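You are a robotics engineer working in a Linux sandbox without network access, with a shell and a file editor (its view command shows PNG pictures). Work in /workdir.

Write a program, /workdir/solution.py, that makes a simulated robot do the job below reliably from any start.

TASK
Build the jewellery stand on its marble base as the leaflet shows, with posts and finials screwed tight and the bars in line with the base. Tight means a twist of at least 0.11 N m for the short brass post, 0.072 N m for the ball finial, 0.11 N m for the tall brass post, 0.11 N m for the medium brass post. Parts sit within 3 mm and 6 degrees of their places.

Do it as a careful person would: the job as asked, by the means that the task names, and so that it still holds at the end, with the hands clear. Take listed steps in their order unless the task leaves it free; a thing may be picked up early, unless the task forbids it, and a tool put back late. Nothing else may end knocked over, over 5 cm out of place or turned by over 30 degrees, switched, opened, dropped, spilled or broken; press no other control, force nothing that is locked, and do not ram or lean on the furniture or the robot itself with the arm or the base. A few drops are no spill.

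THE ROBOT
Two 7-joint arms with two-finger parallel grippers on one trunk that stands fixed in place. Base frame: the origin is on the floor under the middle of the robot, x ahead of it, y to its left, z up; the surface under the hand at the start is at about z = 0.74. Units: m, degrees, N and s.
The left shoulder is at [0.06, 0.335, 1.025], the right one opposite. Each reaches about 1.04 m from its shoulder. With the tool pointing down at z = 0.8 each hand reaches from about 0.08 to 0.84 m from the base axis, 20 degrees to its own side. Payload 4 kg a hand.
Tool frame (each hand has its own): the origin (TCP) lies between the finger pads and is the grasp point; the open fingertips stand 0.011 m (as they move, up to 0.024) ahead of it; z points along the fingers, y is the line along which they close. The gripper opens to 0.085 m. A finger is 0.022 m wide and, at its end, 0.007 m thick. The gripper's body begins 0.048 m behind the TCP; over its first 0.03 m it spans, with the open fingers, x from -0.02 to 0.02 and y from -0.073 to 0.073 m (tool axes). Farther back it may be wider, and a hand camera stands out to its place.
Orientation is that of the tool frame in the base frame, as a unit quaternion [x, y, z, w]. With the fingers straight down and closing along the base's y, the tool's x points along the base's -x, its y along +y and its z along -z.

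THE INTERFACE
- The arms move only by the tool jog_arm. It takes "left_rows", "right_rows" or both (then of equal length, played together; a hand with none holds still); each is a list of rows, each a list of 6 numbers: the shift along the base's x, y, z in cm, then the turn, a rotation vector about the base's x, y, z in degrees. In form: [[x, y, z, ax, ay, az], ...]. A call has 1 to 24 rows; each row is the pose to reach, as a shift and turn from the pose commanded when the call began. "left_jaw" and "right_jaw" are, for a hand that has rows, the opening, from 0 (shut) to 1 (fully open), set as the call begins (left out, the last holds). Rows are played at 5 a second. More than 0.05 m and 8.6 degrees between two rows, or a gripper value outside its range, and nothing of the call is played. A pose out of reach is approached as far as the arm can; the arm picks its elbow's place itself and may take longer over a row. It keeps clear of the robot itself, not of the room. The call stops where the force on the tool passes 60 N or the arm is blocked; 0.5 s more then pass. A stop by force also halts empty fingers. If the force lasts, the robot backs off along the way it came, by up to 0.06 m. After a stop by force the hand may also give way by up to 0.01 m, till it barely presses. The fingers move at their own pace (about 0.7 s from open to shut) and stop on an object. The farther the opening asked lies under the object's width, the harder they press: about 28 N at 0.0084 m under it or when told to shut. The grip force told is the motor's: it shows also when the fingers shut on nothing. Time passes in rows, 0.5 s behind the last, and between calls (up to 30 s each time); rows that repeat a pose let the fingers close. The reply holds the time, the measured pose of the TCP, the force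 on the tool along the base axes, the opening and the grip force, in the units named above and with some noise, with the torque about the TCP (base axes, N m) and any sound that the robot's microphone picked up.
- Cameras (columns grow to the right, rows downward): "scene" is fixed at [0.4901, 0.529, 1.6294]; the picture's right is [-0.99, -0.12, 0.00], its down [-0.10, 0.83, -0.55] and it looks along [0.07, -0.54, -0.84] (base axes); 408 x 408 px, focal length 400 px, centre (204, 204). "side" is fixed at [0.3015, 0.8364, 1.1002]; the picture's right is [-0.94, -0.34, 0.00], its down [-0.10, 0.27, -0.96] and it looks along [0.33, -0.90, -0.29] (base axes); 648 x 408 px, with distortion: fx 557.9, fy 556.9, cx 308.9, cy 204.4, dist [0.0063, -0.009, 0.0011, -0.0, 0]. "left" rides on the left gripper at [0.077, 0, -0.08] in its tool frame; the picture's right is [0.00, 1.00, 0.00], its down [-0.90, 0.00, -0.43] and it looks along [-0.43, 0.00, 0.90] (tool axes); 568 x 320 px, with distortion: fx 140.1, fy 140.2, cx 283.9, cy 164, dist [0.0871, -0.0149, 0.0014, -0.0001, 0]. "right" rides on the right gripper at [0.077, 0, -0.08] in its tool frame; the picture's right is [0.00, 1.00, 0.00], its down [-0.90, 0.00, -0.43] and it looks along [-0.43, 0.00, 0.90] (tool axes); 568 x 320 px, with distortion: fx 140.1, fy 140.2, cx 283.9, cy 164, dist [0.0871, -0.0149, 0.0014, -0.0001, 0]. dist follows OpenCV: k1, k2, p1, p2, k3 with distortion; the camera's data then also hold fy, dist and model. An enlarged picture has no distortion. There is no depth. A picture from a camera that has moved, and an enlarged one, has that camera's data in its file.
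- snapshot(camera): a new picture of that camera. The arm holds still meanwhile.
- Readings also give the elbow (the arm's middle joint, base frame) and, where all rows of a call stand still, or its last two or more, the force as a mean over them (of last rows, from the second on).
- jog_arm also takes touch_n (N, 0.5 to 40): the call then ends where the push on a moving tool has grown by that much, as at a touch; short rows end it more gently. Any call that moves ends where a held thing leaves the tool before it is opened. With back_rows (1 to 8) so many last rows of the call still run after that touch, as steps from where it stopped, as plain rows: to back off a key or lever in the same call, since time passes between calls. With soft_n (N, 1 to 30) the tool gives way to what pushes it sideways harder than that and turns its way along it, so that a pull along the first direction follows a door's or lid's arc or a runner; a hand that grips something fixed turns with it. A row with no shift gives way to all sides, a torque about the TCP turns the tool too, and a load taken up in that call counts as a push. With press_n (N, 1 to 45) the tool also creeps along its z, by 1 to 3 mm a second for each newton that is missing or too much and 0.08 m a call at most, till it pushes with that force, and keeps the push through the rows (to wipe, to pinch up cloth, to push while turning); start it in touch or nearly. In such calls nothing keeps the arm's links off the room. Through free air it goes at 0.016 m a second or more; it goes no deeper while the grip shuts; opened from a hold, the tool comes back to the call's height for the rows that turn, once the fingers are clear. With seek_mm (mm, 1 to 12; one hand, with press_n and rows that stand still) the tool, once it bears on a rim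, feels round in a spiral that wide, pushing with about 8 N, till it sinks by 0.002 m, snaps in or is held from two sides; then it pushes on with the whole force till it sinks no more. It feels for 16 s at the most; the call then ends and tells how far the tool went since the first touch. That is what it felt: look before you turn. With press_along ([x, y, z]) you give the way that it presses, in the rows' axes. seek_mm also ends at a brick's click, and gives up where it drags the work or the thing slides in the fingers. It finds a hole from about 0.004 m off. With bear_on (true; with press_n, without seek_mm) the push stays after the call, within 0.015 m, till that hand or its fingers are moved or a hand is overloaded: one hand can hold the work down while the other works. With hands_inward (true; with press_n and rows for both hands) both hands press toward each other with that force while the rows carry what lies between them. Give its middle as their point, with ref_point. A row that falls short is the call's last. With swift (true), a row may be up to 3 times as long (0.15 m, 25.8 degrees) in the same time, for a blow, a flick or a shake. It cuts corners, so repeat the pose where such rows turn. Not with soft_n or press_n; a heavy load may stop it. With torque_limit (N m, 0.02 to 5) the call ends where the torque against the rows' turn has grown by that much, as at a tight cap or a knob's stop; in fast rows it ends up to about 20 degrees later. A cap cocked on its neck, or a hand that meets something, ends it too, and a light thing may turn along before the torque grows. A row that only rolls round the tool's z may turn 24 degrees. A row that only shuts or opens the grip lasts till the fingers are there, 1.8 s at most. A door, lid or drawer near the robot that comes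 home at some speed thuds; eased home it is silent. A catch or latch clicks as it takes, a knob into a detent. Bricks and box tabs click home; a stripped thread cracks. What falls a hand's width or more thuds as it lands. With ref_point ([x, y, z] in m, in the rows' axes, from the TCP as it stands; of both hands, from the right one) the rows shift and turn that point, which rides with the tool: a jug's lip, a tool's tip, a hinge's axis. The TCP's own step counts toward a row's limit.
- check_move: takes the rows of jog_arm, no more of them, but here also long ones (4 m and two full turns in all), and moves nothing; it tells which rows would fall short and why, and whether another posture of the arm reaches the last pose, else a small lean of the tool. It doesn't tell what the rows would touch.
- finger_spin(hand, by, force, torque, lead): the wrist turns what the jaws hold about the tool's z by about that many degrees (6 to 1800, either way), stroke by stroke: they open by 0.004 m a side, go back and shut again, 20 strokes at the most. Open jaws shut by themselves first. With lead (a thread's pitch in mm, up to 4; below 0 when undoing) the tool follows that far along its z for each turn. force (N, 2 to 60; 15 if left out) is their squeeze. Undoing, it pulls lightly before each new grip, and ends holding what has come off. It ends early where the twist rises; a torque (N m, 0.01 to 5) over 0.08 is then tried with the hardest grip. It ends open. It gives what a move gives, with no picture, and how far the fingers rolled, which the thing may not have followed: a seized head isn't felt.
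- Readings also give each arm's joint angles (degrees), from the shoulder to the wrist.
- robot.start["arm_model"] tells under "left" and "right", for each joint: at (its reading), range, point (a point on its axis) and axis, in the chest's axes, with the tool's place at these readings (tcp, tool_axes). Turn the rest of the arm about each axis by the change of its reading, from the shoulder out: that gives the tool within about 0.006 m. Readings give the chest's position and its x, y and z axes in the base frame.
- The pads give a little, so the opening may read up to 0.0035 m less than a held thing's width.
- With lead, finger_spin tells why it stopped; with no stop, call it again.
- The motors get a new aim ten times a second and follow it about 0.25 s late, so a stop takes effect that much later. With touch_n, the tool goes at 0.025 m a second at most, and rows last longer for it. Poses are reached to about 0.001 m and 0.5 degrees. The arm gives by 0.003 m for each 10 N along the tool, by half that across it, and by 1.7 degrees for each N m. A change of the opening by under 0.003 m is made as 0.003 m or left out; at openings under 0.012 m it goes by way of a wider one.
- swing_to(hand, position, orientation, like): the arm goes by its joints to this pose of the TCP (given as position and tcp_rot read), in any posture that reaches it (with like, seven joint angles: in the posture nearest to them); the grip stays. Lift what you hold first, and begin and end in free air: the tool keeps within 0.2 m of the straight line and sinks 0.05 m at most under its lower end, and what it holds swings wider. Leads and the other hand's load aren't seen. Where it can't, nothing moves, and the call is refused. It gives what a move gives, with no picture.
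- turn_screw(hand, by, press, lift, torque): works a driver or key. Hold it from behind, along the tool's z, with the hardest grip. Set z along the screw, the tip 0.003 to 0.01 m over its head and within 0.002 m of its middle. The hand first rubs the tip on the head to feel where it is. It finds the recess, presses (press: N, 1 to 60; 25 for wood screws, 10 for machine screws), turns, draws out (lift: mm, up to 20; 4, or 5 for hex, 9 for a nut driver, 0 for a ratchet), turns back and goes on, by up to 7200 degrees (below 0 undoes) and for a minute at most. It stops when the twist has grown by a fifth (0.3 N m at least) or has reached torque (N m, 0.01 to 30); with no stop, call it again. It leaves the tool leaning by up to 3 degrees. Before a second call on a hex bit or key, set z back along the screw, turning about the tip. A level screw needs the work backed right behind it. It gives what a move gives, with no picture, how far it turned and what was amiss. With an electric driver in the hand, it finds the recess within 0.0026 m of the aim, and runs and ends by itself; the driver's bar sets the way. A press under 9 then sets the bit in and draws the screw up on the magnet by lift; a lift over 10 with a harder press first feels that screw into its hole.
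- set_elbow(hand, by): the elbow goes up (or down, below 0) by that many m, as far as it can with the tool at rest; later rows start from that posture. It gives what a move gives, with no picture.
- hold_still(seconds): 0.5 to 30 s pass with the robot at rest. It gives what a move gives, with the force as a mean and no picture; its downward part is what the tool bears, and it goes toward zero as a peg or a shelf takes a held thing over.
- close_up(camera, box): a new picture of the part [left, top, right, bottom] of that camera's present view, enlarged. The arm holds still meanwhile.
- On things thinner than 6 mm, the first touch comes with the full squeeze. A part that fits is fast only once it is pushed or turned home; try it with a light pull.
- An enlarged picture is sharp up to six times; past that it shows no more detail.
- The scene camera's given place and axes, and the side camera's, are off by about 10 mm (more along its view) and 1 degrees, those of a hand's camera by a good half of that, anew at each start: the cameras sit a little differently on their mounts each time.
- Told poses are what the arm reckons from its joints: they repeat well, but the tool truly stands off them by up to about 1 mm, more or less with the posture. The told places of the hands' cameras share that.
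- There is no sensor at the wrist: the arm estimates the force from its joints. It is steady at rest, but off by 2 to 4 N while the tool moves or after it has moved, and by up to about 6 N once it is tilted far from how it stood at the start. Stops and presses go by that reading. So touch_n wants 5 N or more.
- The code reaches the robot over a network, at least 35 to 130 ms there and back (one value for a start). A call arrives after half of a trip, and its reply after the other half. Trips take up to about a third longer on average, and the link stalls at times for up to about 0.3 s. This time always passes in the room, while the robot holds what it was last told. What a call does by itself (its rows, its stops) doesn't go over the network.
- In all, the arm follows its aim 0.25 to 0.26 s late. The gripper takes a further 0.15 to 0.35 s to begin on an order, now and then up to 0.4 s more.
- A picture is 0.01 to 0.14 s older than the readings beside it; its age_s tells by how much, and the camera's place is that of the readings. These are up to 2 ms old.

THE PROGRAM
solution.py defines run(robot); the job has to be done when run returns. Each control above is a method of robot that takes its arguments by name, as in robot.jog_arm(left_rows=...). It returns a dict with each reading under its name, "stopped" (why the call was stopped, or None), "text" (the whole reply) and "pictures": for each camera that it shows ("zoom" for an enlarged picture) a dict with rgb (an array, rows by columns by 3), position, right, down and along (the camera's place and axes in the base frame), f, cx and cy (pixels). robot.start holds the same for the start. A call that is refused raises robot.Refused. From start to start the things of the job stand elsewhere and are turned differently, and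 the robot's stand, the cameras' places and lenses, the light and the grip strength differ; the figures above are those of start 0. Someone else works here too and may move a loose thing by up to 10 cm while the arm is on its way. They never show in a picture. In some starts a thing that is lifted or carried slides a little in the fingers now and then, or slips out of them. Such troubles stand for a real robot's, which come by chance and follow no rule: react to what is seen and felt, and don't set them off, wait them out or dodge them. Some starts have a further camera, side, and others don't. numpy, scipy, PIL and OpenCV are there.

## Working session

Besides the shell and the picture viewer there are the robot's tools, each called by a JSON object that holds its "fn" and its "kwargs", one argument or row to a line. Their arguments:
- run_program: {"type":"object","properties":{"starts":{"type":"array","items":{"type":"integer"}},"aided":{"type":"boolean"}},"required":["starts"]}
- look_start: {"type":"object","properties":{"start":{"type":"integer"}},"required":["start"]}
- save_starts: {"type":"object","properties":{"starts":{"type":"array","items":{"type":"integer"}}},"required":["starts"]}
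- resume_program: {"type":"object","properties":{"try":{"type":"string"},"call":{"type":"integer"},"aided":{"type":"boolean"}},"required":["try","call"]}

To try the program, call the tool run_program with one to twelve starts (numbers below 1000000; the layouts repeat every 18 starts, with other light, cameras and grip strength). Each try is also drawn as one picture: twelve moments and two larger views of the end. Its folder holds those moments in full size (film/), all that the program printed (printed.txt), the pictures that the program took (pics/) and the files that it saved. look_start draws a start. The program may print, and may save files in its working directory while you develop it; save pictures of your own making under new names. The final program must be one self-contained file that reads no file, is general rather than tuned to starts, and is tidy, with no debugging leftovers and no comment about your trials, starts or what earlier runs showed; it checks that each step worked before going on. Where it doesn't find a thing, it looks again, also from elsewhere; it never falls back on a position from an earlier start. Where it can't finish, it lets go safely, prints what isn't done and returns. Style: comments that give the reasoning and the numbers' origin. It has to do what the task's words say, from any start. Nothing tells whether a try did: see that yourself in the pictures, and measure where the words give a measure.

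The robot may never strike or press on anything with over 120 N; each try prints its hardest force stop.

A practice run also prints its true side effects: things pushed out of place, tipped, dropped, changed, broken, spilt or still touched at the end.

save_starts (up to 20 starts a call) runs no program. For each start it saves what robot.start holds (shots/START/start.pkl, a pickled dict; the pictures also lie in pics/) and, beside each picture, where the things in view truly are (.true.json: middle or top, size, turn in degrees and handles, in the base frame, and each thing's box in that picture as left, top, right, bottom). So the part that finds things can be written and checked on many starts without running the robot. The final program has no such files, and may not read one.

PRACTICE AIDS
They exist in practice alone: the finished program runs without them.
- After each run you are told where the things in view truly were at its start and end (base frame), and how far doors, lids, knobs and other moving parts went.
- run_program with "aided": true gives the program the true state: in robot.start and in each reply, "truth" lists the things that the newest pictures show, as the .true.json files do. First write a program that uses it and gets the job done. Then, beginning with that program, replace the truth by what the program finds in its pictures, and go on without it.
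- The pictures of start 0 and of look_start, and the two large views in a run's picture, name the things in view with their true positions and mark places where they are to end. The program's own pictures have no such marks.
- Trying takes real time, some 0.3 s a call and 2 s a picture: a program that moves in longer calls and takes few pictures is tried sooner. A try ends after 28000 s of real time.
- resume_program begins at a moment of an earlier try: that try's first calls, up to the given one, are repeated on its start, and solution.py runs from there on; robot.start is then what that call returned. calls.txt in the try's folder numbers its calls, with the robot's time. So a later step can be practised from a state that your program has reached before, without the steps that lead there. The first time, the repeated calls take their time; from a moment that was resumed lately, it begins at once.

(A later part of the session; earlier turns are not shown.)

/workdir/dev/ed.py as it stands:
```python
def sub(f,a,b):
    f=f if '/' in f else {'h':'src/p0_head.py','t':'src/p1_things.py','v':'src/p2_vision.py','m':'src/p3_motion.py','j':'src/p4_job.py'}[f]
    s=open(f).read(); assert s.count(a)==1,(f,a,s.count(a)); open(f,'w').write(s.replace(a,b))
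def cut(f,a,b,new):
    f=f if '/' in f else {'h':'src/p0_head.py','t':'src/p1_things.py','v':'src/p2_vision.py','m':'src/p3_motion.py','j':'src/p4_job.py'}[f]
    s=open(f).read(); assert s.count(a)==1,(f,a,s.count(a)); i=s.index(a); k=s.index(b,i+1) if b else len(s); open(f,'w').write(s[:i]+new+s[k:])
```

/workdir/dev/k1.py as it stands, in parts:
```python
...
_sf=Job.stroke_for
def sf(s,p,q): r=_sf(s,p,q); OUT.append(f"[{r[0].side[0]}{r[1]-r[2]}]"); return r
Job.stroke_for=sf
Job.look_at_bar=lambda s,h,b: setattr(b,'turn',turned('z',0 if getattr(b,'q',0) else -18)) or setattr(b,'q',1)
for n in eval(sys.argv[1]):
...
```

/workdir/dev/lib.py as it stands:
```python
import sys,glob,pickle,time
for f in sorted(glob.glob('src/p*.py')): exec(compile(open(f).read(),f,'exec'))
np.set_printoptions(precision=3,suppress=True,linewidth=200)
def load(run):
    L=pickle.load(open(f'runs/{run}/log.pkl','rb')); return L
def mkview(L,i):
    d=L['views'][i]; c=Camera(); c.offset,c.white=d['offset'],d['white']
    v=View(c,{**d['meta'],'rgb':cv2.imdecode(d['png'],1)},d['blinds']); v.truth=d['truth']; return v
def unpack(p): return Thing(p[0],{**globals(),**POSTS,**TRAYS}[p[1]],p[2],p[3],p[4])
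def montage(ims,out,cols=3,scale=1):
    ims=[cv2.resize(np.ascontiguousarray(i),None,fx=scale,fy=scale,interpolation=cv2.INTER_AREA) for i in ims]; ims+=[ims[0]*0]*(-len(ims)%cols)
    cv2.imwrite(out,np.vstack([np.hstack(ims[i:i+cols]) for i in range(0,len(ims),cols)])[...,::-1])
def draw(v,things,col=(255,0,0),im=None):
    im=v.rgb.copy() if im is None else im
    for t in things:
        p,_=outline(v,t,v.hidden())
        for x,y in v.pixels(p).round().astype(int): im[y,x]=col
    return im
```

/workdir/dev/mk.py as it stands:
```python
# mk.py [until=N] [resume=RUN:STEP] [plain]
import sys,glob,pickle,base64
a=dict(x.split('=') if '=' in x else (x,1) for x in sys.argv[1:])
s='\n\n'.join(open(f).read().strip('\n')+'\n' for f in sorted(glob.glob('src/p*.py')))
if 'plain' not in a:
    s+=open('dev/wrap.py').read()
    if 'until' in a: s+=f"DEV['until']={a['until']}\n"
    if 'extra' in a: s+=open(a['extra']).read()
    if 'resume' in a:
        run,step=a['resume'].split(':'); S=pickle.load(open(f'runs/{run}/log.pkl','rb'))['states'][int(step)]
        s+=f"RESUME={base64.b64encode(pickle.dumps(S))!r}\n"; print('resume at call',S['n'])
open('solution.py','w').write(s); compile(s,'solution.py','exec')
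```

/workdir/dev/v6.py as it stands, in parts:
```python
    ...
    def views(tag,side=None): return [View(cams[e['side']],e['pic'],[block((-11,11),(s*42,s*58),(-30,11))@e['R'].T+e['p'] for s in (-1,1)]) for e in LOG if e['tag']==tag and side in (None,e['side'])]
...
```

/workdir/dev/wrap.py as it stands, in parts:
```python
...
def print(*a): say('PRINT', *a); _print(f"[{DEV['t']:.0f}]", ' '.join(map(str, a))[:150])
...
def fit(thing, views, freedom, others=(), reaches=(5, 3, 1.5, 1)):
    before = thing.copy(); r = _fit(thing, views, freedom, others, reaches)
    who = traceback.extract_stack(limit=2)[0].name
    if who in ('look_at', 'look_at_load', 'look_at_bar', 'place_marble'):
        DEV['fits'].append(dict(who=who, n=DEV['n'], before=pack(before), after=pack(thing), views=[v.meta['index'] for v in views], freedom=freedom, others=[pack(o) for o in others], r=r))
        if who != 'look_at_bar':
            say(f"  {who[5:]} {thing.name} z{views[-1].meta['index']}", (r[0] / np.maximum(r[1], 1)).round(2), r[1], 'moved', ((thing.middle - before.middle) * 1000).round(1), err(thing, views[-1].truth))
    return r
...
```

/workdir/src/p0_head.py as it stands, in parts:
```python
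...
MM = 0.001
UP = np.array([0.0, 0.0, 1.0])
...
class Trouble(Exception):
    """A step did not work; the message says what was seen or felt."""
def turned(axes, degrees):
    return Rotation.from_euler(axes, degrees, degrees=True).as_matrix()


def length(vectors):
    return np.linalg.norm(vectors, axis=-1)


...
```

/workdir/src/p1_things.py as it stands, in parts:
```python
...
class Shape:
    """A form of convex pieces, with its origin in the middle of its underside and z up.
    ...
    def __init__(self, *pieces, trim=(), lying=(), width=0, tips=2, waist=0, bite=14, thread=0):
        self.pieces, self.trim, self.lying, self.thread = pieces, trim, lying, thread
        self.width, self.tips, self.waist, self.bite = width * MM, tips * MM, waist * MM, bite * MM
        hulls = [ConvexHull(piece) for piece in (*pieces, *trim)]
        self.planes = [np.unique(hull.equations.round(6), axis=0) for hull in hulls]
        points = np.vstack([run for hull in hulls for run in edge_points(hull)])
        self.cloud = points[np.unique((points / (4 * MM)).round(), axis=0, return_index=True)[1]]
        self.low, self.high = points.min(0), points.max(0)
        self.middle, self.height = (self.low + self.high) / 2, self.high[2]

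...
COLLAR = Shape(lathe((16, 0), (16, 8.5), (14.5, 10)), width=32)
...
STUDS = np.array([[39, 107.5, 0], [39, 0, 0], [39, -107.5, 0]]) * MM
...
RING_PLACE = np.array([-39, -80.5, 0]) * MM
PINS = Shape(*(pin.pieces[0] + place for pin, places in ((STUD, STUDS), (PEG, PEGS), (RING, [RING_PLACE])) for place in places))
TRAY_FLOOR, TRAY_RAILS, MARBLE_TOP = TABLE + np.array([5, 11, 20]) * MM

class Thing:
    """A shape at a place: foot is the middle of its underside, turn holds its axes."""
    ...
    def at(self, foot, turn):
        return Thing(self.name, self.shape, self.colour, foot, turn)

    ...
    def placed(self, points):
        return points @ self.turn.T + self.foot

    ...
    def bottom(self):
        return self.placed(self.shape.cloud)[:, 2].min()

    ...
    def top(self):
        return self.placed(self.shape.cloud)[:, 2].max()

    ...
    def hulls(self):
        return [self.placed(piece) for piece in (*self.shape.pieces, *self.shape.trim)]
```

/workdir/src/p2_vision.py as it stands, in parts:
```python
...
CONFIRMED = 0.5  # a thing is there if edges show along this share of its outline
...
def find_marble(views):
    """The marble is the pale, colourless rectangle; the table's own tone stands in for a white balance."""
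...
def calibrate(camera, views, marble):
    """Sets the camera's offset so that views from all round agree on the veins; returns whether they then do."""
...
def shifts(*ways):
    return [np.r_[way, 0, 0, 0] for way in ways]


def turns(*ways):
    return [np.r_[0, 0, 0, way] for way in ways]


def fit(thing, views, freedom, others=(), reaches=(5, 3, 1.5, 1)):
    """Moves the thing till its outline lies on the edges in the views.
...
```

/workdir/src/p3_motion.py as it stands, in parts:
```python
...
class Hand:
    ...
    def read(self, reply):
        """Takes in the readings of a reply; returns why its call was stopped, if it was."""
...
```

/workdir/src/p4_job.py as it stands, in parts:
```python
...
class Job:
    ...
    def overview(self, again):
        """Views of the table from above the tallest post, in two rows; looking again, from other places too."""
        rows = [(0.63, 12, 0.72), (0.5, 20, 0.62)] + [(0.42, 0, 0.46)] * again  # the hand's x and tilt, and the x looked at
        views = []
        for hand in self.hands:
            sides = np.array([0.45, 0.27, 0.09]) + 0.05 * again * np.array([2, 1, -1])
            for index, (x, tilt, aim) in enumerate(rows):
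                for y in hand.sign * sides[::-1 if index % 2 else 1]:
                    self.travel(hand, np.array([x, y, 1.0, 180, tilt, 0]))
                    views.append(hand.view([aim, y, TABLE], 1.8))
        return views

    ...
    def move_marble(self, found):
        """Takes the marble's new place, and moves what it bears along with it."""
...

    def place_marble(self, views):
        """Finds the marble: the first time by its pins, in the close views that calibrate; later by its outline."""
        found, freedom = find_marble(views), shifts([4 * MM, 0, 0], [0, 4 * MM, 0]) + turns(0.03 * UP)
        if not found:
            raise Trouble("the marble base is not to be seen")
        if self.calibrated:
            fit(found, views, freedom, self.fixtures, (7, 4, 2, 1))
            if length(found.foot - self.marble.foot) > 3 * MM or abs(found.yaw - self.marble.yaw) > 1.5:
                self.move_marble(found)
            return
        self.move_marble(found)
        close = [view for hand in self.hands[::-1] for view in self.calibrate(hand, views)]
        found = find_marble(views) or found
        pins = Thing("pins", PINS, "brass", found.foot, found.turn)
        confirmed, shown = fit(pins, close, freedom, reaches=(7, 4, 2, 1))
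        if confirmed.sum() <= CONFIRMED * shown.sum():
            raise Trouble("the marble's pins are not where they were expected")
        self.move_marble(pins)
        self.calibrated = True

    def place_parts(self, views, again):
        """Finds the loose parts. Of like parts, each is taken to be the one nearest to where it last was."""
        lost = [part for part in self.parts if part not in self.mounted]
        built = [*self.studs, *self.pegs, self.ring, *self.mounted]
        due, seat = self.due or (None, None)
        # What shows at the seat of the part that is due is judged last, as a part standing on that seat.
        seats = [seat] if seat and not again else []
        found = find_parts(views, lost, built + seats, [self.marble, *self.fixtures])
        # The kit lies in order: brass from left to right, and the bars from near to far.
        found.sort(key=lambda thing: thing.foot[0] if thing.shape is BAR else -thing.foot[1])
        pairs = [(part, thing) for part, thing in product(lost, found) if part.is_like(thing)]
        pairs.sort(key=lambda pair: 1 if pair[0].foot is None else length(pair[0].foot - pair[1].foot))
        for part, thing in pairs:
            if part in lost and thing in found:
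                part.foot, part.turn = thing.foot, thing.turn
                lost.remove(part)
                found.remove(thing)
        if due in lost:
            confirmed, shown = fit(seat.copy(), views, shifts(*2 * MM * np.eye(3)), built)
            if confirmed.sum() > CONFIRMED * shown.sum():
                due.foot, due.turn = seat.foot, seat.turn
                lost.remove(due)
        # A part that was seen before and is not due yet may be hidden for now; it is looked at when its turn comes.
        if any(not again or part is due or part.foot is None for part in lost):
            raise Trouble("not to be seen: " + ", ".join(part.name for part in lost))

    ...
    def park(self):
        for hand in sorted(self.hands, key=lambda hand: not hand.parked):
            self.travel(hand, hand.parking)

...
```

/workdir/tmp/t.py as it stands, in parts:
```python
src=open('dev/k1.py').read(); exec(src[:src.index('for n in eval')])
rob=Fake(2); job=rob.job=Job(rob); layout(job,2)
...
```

```bash
cd /workdir && python - <<'E'
exec(open('dev/ed.py').read())
sub('t',"        self.low, self.high = points.min(0), points.max(0)\n","        self.corners = np.vstack([*pieces, *trim])\n        self.low, self.high = self.corners.min(0), self.corners.max(0)\n")
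sub('t',"self.placed(self.shape.cloud)[:, 2].min()","self.placed(self.shape.corners)[:, 2].min()")
sub('t',"self.placed(self.shape.cloud)[:, 2].max()","self.placed(self.shape.corners)[:, 2].max()")
sub('j',"for hand in sorted(self.hands, key=lambda hand: not hand.parked):","for hand in self.hands:")
sub('dev/k1.py',"Job.look_at_bar=lambda s,h,b: setattr(b,'turn',turned('z',0 if getattr(b,'q',0) else -18)) or setattr(b,'q',1)","_lb=Job.look_at_bar\ndef lb(s,b,f):\n    _lb(s,b,f); k=0 if getattr(b,'q',0) else -18; b.turn=turned('z',k); b.q=1; return k\nJob.look_at_bar=lb")
sub('dev/k1.py','''OUT.append(f"[{r[0].side[0]}{r[1]-r[2]}]")''','''w=f"[{r[0].side[0]}{r[1]-r[2]}]"; OUT[-1]==w or OUT.append(w)''')
E
tail -5 dev/k1.py; (timeout 570 python dev/k1.py '[0,2,3,4,6,7,10,11,13]' > tmp/k1a.txt 2>&1 & timeout 570 python dev/k1.py '[1,5,8,9,12,14,15,16,17]' > tmp/k1b.txt 2>&1; wait); cat tmp/k1a.txt tmp/k1b.txt | cut -c1-260 | grep -v "^[0-9]* (\[\]"
```

```text
        for name,step in job.steps():
            step()
        job.park()
    except Trouble as e: print('TROUBLE',name,e)
    print('  ',' '.join(OUT)); print('   sim',round(rob.t),'calls',rob.calls,'pics',rob.pics,'cpu',round(time.time()-t),flush=True)
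   col:l0 col:l0 col:l0 sho:l-6 [l290] med:l6 [r290] tal:l0 [l290] bar:r6 bar:r0 bar:r0 fin:l0 [l120] fin:l6 [l295] fin:l0 [l295] pin:r12 tea:r12 cre:r0 pot:r0 lid:r0 [r295] [l120]
   sim 1317 calls 739 pics 198 cpu 34
   cre:l-34>61 col:l0 col:l0 col:l0 sho:l-6 [l290] med:l6 [r290] tal:l0 [l290] bar:r6 bar:r0 bar:r0 fin:l0 [l120] fin:l6 [l295] fin:l0 [l295] pin:r12 tea:r12 cre:l24 pot:r0 lid:r0 [r295] [l120]
   sim 1340 calls 751 pics 201 cpu 36
   col:l0 col:l0 col:l-6 sho:l-6 [l290] med:l6 [r290] tal:l0 [l290] bar:l-12 bar:r-18 bar:r-18s-20 fin:l0 [l120] fin:l12 [r295] fin:l0 [l295] pin:r12 tea:r12 cre:r18 pot:r-6 lid:r6 [r295] [l295] [l120]
   sim 1381 calls 764 pics 198 cpu 30
   col:l0 col:l6 col:r-6 sho:l-6 [l290] med:l18 [r285] tal:l6 [r290] bar:r12 bar:r0 bar:r18s20 fin:l0 [l120] fin:l18 [r295] fin:l12 [r295] pin:r12 tea:r12 cre:r18 pot:r-6 lid:r-6 [r295] [l120]
   sim 1362 calls 744 pics 198 cpu 32
   col:l0 col:l0 col:r0 sho:l-6 [l290] med:l18 [r290] tal:l6 [r290] bar:r0 bar:r0 bar:r18s20 fin:l0 [l120] fin:r0 [r295] fin:l12 [r295] pin:r12 tea:r12 cre:r0 pot:r0 lid:r0 [r295] [r120]
   sim 1348 calls 741 pics 198 cpu 35
   cre:r54>-41 col:l0 col:l0 col:l0 sho:l-6 [l290] med:l6 [r290] tal:l0 [l290] bar:r6 bar:r0 bar:r-12s-20 fin:l0 [l120] fin:l6 [l295] fin:l0 [l295] pin:r-12 tea:r12 cre:l24 pot:r0 lid:r0 [r295] [l120]
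   sim 1367 calls 758 pics 201 cpu 34
   col:l0 col:l6 col:r0 sho:l6 [l285] med:l24 [r285] tal:l12 [r285] bar:r6 bar:r0 bar:r18s20 fin:l0 [l120] fin:r12 [r295] fin:l18 [r295] pin:r-6 tea:r12 cre:r18 pot:r-6 lid:r0 [r295] [r120]
   sim 1374 calls 753 pics 198 cpu 34
   col:l0 col:l0 col:l0 sho:l-6 [l285] med:l0 [l290] tal:l0 [l285] bar:l0 bar:r-12 bar:r0 fin:l0 [l120] fin:l0 [l295] fin:l0 [l295] pin:r18 tea:r12 cre:r18 pot:r0 lid:r0 [r295] [l295] [l120]
   sim 1310 calls 744 pics 198 cpu 31
   col:l0 col:l0 col:l12 sho:l-6 [l290] med:l12 [r290] tal:l6 [l290] bar:r18s10 bar:r12 bar:r18s20 fin:l0 [l120] fin:l18 [r295] fin:l6 [l295] pin:r-12 tea:r12 cre:r18 pot:r-6 lid:r-6 [r295] [l295] [l120]
   sim 1342 calls 742 pics 198 cpu 32
   col:l0 col:l0 col:l0 sho:l-6 [l290] med:l6 [r290] tal:l0 [l290] bar:r6 bar:r0 bar:r-12s-20 fin:l0 [l120] fin:l6 [l295] fin:l0 [l295] pin:r0 tea:r12 cre:r0 pot:r0 lid:r0 [r295] [l120]
   sim 1327 calls 748 pics 198 cpu 36
   col:l0 col:l0 col:l0 sho:l-6 [l290] med:l6 [r290] tal:l0 [l290] bar:r6 bar:r0 bar:r18s20 fin:l0 [l120] fin:l6 [l295] fin:l0 [l295] pin:r12 tea:r12 cre:r0 pot:r0 lid:r0 [r295] [l120]
   sim 1320 calls 744 pics 198 cpu 33
   col:l0 col:l0 col:l0 sho:l-6 [l290] med:l6 [r290] tal:l0 [l290] bar:r6 bar:r0 bar:r18s20 fin:l0 [l120] fin:l6 [l295] fin:l0 [l295] pin:r12 tea:r12 cre:r0 pot:r0 lid:r0 [r295] [l120]
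   sim 1325 calls 750 pics 198 cpu 34
   col:l0 col:l0 col:l-6 sho:l-6 [l290] med:l6 [r290] tal:l0 [l290] bar:l-12 bar:r-18 bar:r18s20 fin:l0 [l120] fin:l12 [r295] fin:l0 [l295] pin:r-6 tea:r12 cre:r18 pot:r-6 lid:r6 [r295] [l295] [l120]
   sim 1402 calls 772 pics 198 cpu 29
   col:l0 col:l0 col:l-6 sho:l-6 [l290] med:l6 [r290] tal:l0 [l290] bar:l-12 bar:r-18 bar:r-12s-20 fin:l0 [l120] fin:l12 [r295] fin:l0 [l295] pin:r-6 tea:r12 cre:r18 pot:r-6 lid:r6 [r295] [l295] [l120]
   sim 1394 calls 771 pics 198 cpu 30
   col:l0 col:l0 col:l0 sho:l-6 [l290] med:l6 [r290] tal:l0 [l290] bar:r6 bar:r0 bar:r18s20 fin:l0 [l120] fin:l6 [l295] fin:l0 [l295] pin:r12 tea:r12 cre:r0 pot:r0 lid:r0 [r295] [l120]
   sim 1322 calls 746 pics 198 cpu 32
   col:l0 col:l6 col:r0 sho:l-6 [l285] med:l24 [r285] tal:l12 [r285] bar:r6 bar:r0s-20 bar:r0s-20 fin:l0 [l120] fin:r24 [r295] fin:l18 [r295] pin:r12 tea:r12 cre:r18 pot:r-6 lid:r-6 [r295] [r120]
   sim 1353 calls 738 pics 198 cpu 34
   col:l0 col:l0 col:l-6 sho:l-6 [l290] med:l6 [r290] tal:l0 [l290] bar:l-12 bar:r-18 bar:r0s20 fin:l0 [l120] fin:l12 [r295] fin:l0 [l295] pin:r12 tea:r12 cre:r18 pot:r-6 lid:r6 [r295] [l295] [l120]
   sim 1383 calls 767 pics 198 cpu 30
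   col:l0 col:l0 col:l0 sho:l-6 [l290] med:l0 [l290] tal:l0 [l290] bar:l-6 bar:r-6 bar:r-18s-20 fin:l0 [l120] fin:l0 [l295] fin:l0 [l295] pin:r18 tea:r12 cre:r0 pot:r0 lid:r0 [r295] [l120]
   sim 1297 calls 730 pics 198 cpu 36
```

```bash
cd /workdir && cat > dev/v13.py <<'E'
exec(open('dev/lib.py').read())
for run,first in (('023_start36',145),('023_start22',46),('023_start22',107),('023_start20',151),('023_start31',187)):
    L=load(run); views=[mkview(L,i) for i in range(first,first+12)]; S=L['states'][2]; foot,turn=S['things'][0]
    fx=[unpack(p) for p in S['fixtures']]
    m=find_marble(views); a=(m.foot-foot)*1000,m.yaw
    r=fit(m,views,shifts([4*MM,0,0],[0,4*MM,0])+turns(.03*UP),fx,(7,4,2,1))
    print(run,a[0].round(1),round(a[1],1),'->',((m.foot-foot)*1000).round(1),round(m.yaw,2),r[0].sum(),r[1].sum())
t=Thing('x',COLLAR,'brass',np.array([2.,2,.74])); print(fit(t,views[:2],shifts(*MM*np.eye(3))))
t=Thing('x',COLLAR,'brass',np.array([0.,0,1.74])); print(fit(t,views[:2],shifts(*MM*np.eye(3))))
E
python dev/v13.py
```

```text
023_start36 [-7.3 -0.2  0. ] -1.0 -> [-4.2  0.1  0. ] 0.18 801 1417
023_start22 [-1.2 -0.4  0. ] 1.0 -> [1.3 0.8 0. ] 0.1 923 1576
023_start22 [-5.2 -0.4  0. ] 1.0 -> [-8.1  0.1  0. ] -0.47 861 1570
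023_start20 [-6.8 -0.4  0. ] 1.0 -> [-3.1  0.3  0. ] 0.12 839 1333
023_start31 [-6.8 -0.5  0. ] 1.0 -> [-8.   0.2  0. ] 0.21 814 1531
(array([0, 0]), array([0, 0]))
(array([0, 0]), array([0, 0]))
```

```bash
cd /workdir && python - <<'E'
exec(open('dev/ed.py').read())
cut('j','    def place_marble(self, views):','    def place_parts(','''    def settle_marble(self, views, least):
        """Checks the marble's place by the brass on it, and takes over a change of at least this much."""
        built = [*self.studs, *self.pegs, self.ring, *self.mounted]
        pieces = [(hull - self.marble.foot) @ self.marble.turn
                  for thing in built if thing.colour == "brass" for hull in thing.hulls()]
        brass = Thing("brass", Shape(*pieces), "brass", self.marble.foot, self.marble.turn)
        confirmed, shown = fit(brass, views, shifts([4 * MM, 0, 0], [0, 4 * MM, 0]) + turns(0.03 * UP),
                               [thing for thing in built if thing.colour != "brass"], (9, 6, 4, 2, 1))
        if confirmed.sum() <= CONFIRMED * shown.sum():
            return False
        if length(brass.placed(STUDS) - self.marble.placed(STUDS)).max() > least:
            self.move_marble(brass)
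        return True

    def place_marble(self, views):
        """Finds the marble, unless it is where it was: by its outline to 8 mm, and then by its brass."""
        if self.calibrated and self.settle_marble(views, 2.5 * MM):
            return
        found = find_marble(views)
        if not found:
            raise Trouble("the marble base is not to be seen")
        self.move_marble(found)
        if not self.calibrated:
            close = [view for hand in self.hands[::-1] for view in self.calibrate(hand, views)]
            self.move_marble(find_marble(views) or found)
            views, self.calibrated = close, True
        if not self.settle_marble(views, 0):
            raise Trouble("the marble's pins are not to be seen")

''')
cut('t','PINS = Shape(','TRAY_FLOOR, TRAY_RAILS','')
sub('dev/wrap.py',"'look_at_bar', 'place_marble')","'look_at_bar', 'settle_marble')")
E
cat >> dev/lib.py <<'E'
class _R:
    Refused=KeyError
    start=pickle.load(open('shots/0/start.pkl','rb'))
def restore(S):
    job=Job(_R); job.calibrated=True
    for t,(foot,turn) in zip((job.marble,*job.studs,*job.pegs,job.ring,*job.parts),S['things']): t.foot,t.turn=foot,turn
    job.fixtures=[unpack(p) for p in S['fixtures']]; job.mounted+=[job.parts[i] for i in S['mounted']]; job.finials[:]=[job.parts[i] for i in S['finials']]
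    return job
E
cat > dev/v13.py <<'E'
exec(open('dev/lib.py').read())
_fit=fit
def fit(*a,**k):
    r=_fit(*a,**k); print('  share %.2f/%d'%(r[0].sum()/max(r[1].sum(),1),r[1].sum()),end=''); return r
for run,first,step in (('023_start36',145,13),('023_start22',46,4),('023_start22',107,8),('023_start20',151,13),('023_start31',187,18),('023_start31',1,2),('023_start20',1,2)):
    L=load(run); views=[mkview(L,i) for i in range(first,first+12)]; S=L['states'][step]; foot,turn=S['things'][0]
    for d,yaw in (((0,0),0),((.004,-.003),1),((.012,0),0),((0,.047),0),((.05,.03),10)):
        job=restore(S); job.move_marble(job.marble.at(foot+[*d,0],turned('z',yaw))); t=time.time()
        try: job.place_marble(views)
        except Trouble as e: print(e,end='')
        print(' ',run,d,((job.marble.foot-foot)*1000).round(1),round(job.marble.yaw,2),round(time.time()-t))
E
python dev/v13.py
```

```text
  share 0.87/1903  023_start36 (0, 0) [0. 0. 0.] 0.0 1
  share 0.86/1922  023_start36 (0.004, -0.003) [-0.2 -0.1  0. ] -0.03 1
  share 0.81/2032  023_start36 (0.012, 0) [-0.1 -0.1  0. ] -0.05 1
  share 0.12/1740  share 0.86/1871  023_start36 (0, 0.047) [-0.3 -0.1  0. ] -0.05 2
  share 0.06/2024  share 0.86/1871  023_start36 (0.05, 0.03) [-0.3 -0.1  0. ] -0.05 3
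  share 0.91/1376  023_start22 (0, 0) [0. 0. 0.] 0.0 0
  share 0.91/1375  023_start22 (0.004, -0.003) [-0.2  0.5  0. ] -0.07 0
  share 0.91/1376  023_start22 (0.012, 0) [-0.1  0.5  0. ] -0.09 0
  share 0.15/1350  share 0.91/1375  023_start22 (0, 0.047) [-0.2  0.5  0. ] -0.07 2
  share 0.03/1358  share 0.91/1375  023_start22 (0.05, 0.03) [-0.2  0.5  0. ] -0.07 2
  share 0.82/2419  023_start22 (0, 0) [0. 0. 0.] 0.0 0
  share 0.82/2419  023_start22 (0.004, -0.003) [0.1 0.2 0. ] -0.14 0
  share 0.82/2424  023_start22 (0.012, 0) [0.2 0.2 0. ] -0.15 0
  share 0.12/2419  share 0.82/2418  023_start22 (0, 0.047) [0.1 0.2 0. ] -0.13 2
  share 0.06/2314  share 0.82/2418  023_start22 (0.05, 0.03) [0.1 0.2 0. ] -0.13 2
  share 0.86/1829  023_start20 (0, 0) [0. 0. 0.] 0.0 1
  share 0.85/1866  023_start20 (0.004, -0.003) [-0.2  0.2  0. ] -0.04 1
  share 0.80/1944  023_start20 (0.012, 0) [-0.1  0.2  0. ] -0.07 1
  share 0.10/1688  share 0.83/1824  023_start20 (0, 0.047) [-0.3  0.3  0. ] 0.0 2
  share 0.08/2048  share 0.83/1824  023_start20 (0.05, 0.03) [-0.3  0.3  0. ] 0.0 3
  share 0.71/2016  023_start31 (0, 0) [0. 0. 0.] 0.0 1
  share 0.69/1990  023_start31 (0.004, -0.003) [-0.2  0.1  0. ] 0.14 1
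  share 0.66/2019  023_start31 (0.012, 0) [-0.1  0.   0. ] 0.13 1
  share 0.05/2005  share 0.69/2060  023_start31 (0, 0.047) [-0.6 -0.1  0. ] 0.11 2
  share 0.08/2262  share 0.69/2060  023_start31 (0.05, 0.03) [-0.6 -0.1  0. ] 0.11 3
  share 0.88/995  023_start31 (0, 0) [0. 0. 0.] 0.0 0
  share 0.88/995  023_start31 (0.004, -0.003) [-0.5 -0.1  0. ] 0.05 0
  share 0.88/995  023_start31 (0.012, 0) [-0.5 -0.   0. ] 0.05 0
  share 0.17/1052  share 0.88/993  023_start31 (0, 0.047) [-0.6 -0.1  0. ] 0.03 2
  share 0.03/1027  share 0.88/993  023_start31 (0.05, 0.03) [-0.6 -0.1  0. ] 0.03 2
  share 0.86/941  023_start20 (0, 0) [0. 0. 0.] 0.0 0
  share 0.86/942  023_start20 (0.004, -0.003) [-0.4  0.3  0. ] -0.01 0
  share 0.86/941  023_start20 (0.012, 0) [-0.4  0.3  0. ] -0.01 0
  share 0.18/934  share 0.86/942  023_start20 (0, 0.047) [-0.5  0.3  0. ] -0.01 2
  share 0.03/1002  share 0.86/942  023_start20 (0.05, 0.03) [-0.5  0.3  0. ] -0.01 2
```

```bash
cd /workdir && python dev/mk.py && timeout 300 python dev/k1.py '[7]' | cut -c1-250
```

```text
7 ([], array([0., 0., 0.]))
   cre:r54>-41 col:l0 col:l0 col:l0 sho:l-6 [l290] med:l6 [r290] tal:l0 [l290] bar:r6 bar:r0 bar:r-12s-20 fin:l0 [l120] fin:l6 [l295] fin:l0 [l295] pin:r-12 tea:r12 cre:l24 pot:r0 lid:r0 [r295] [l120]
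   sim 1367 calls 758 pics 201 cpu 30
```

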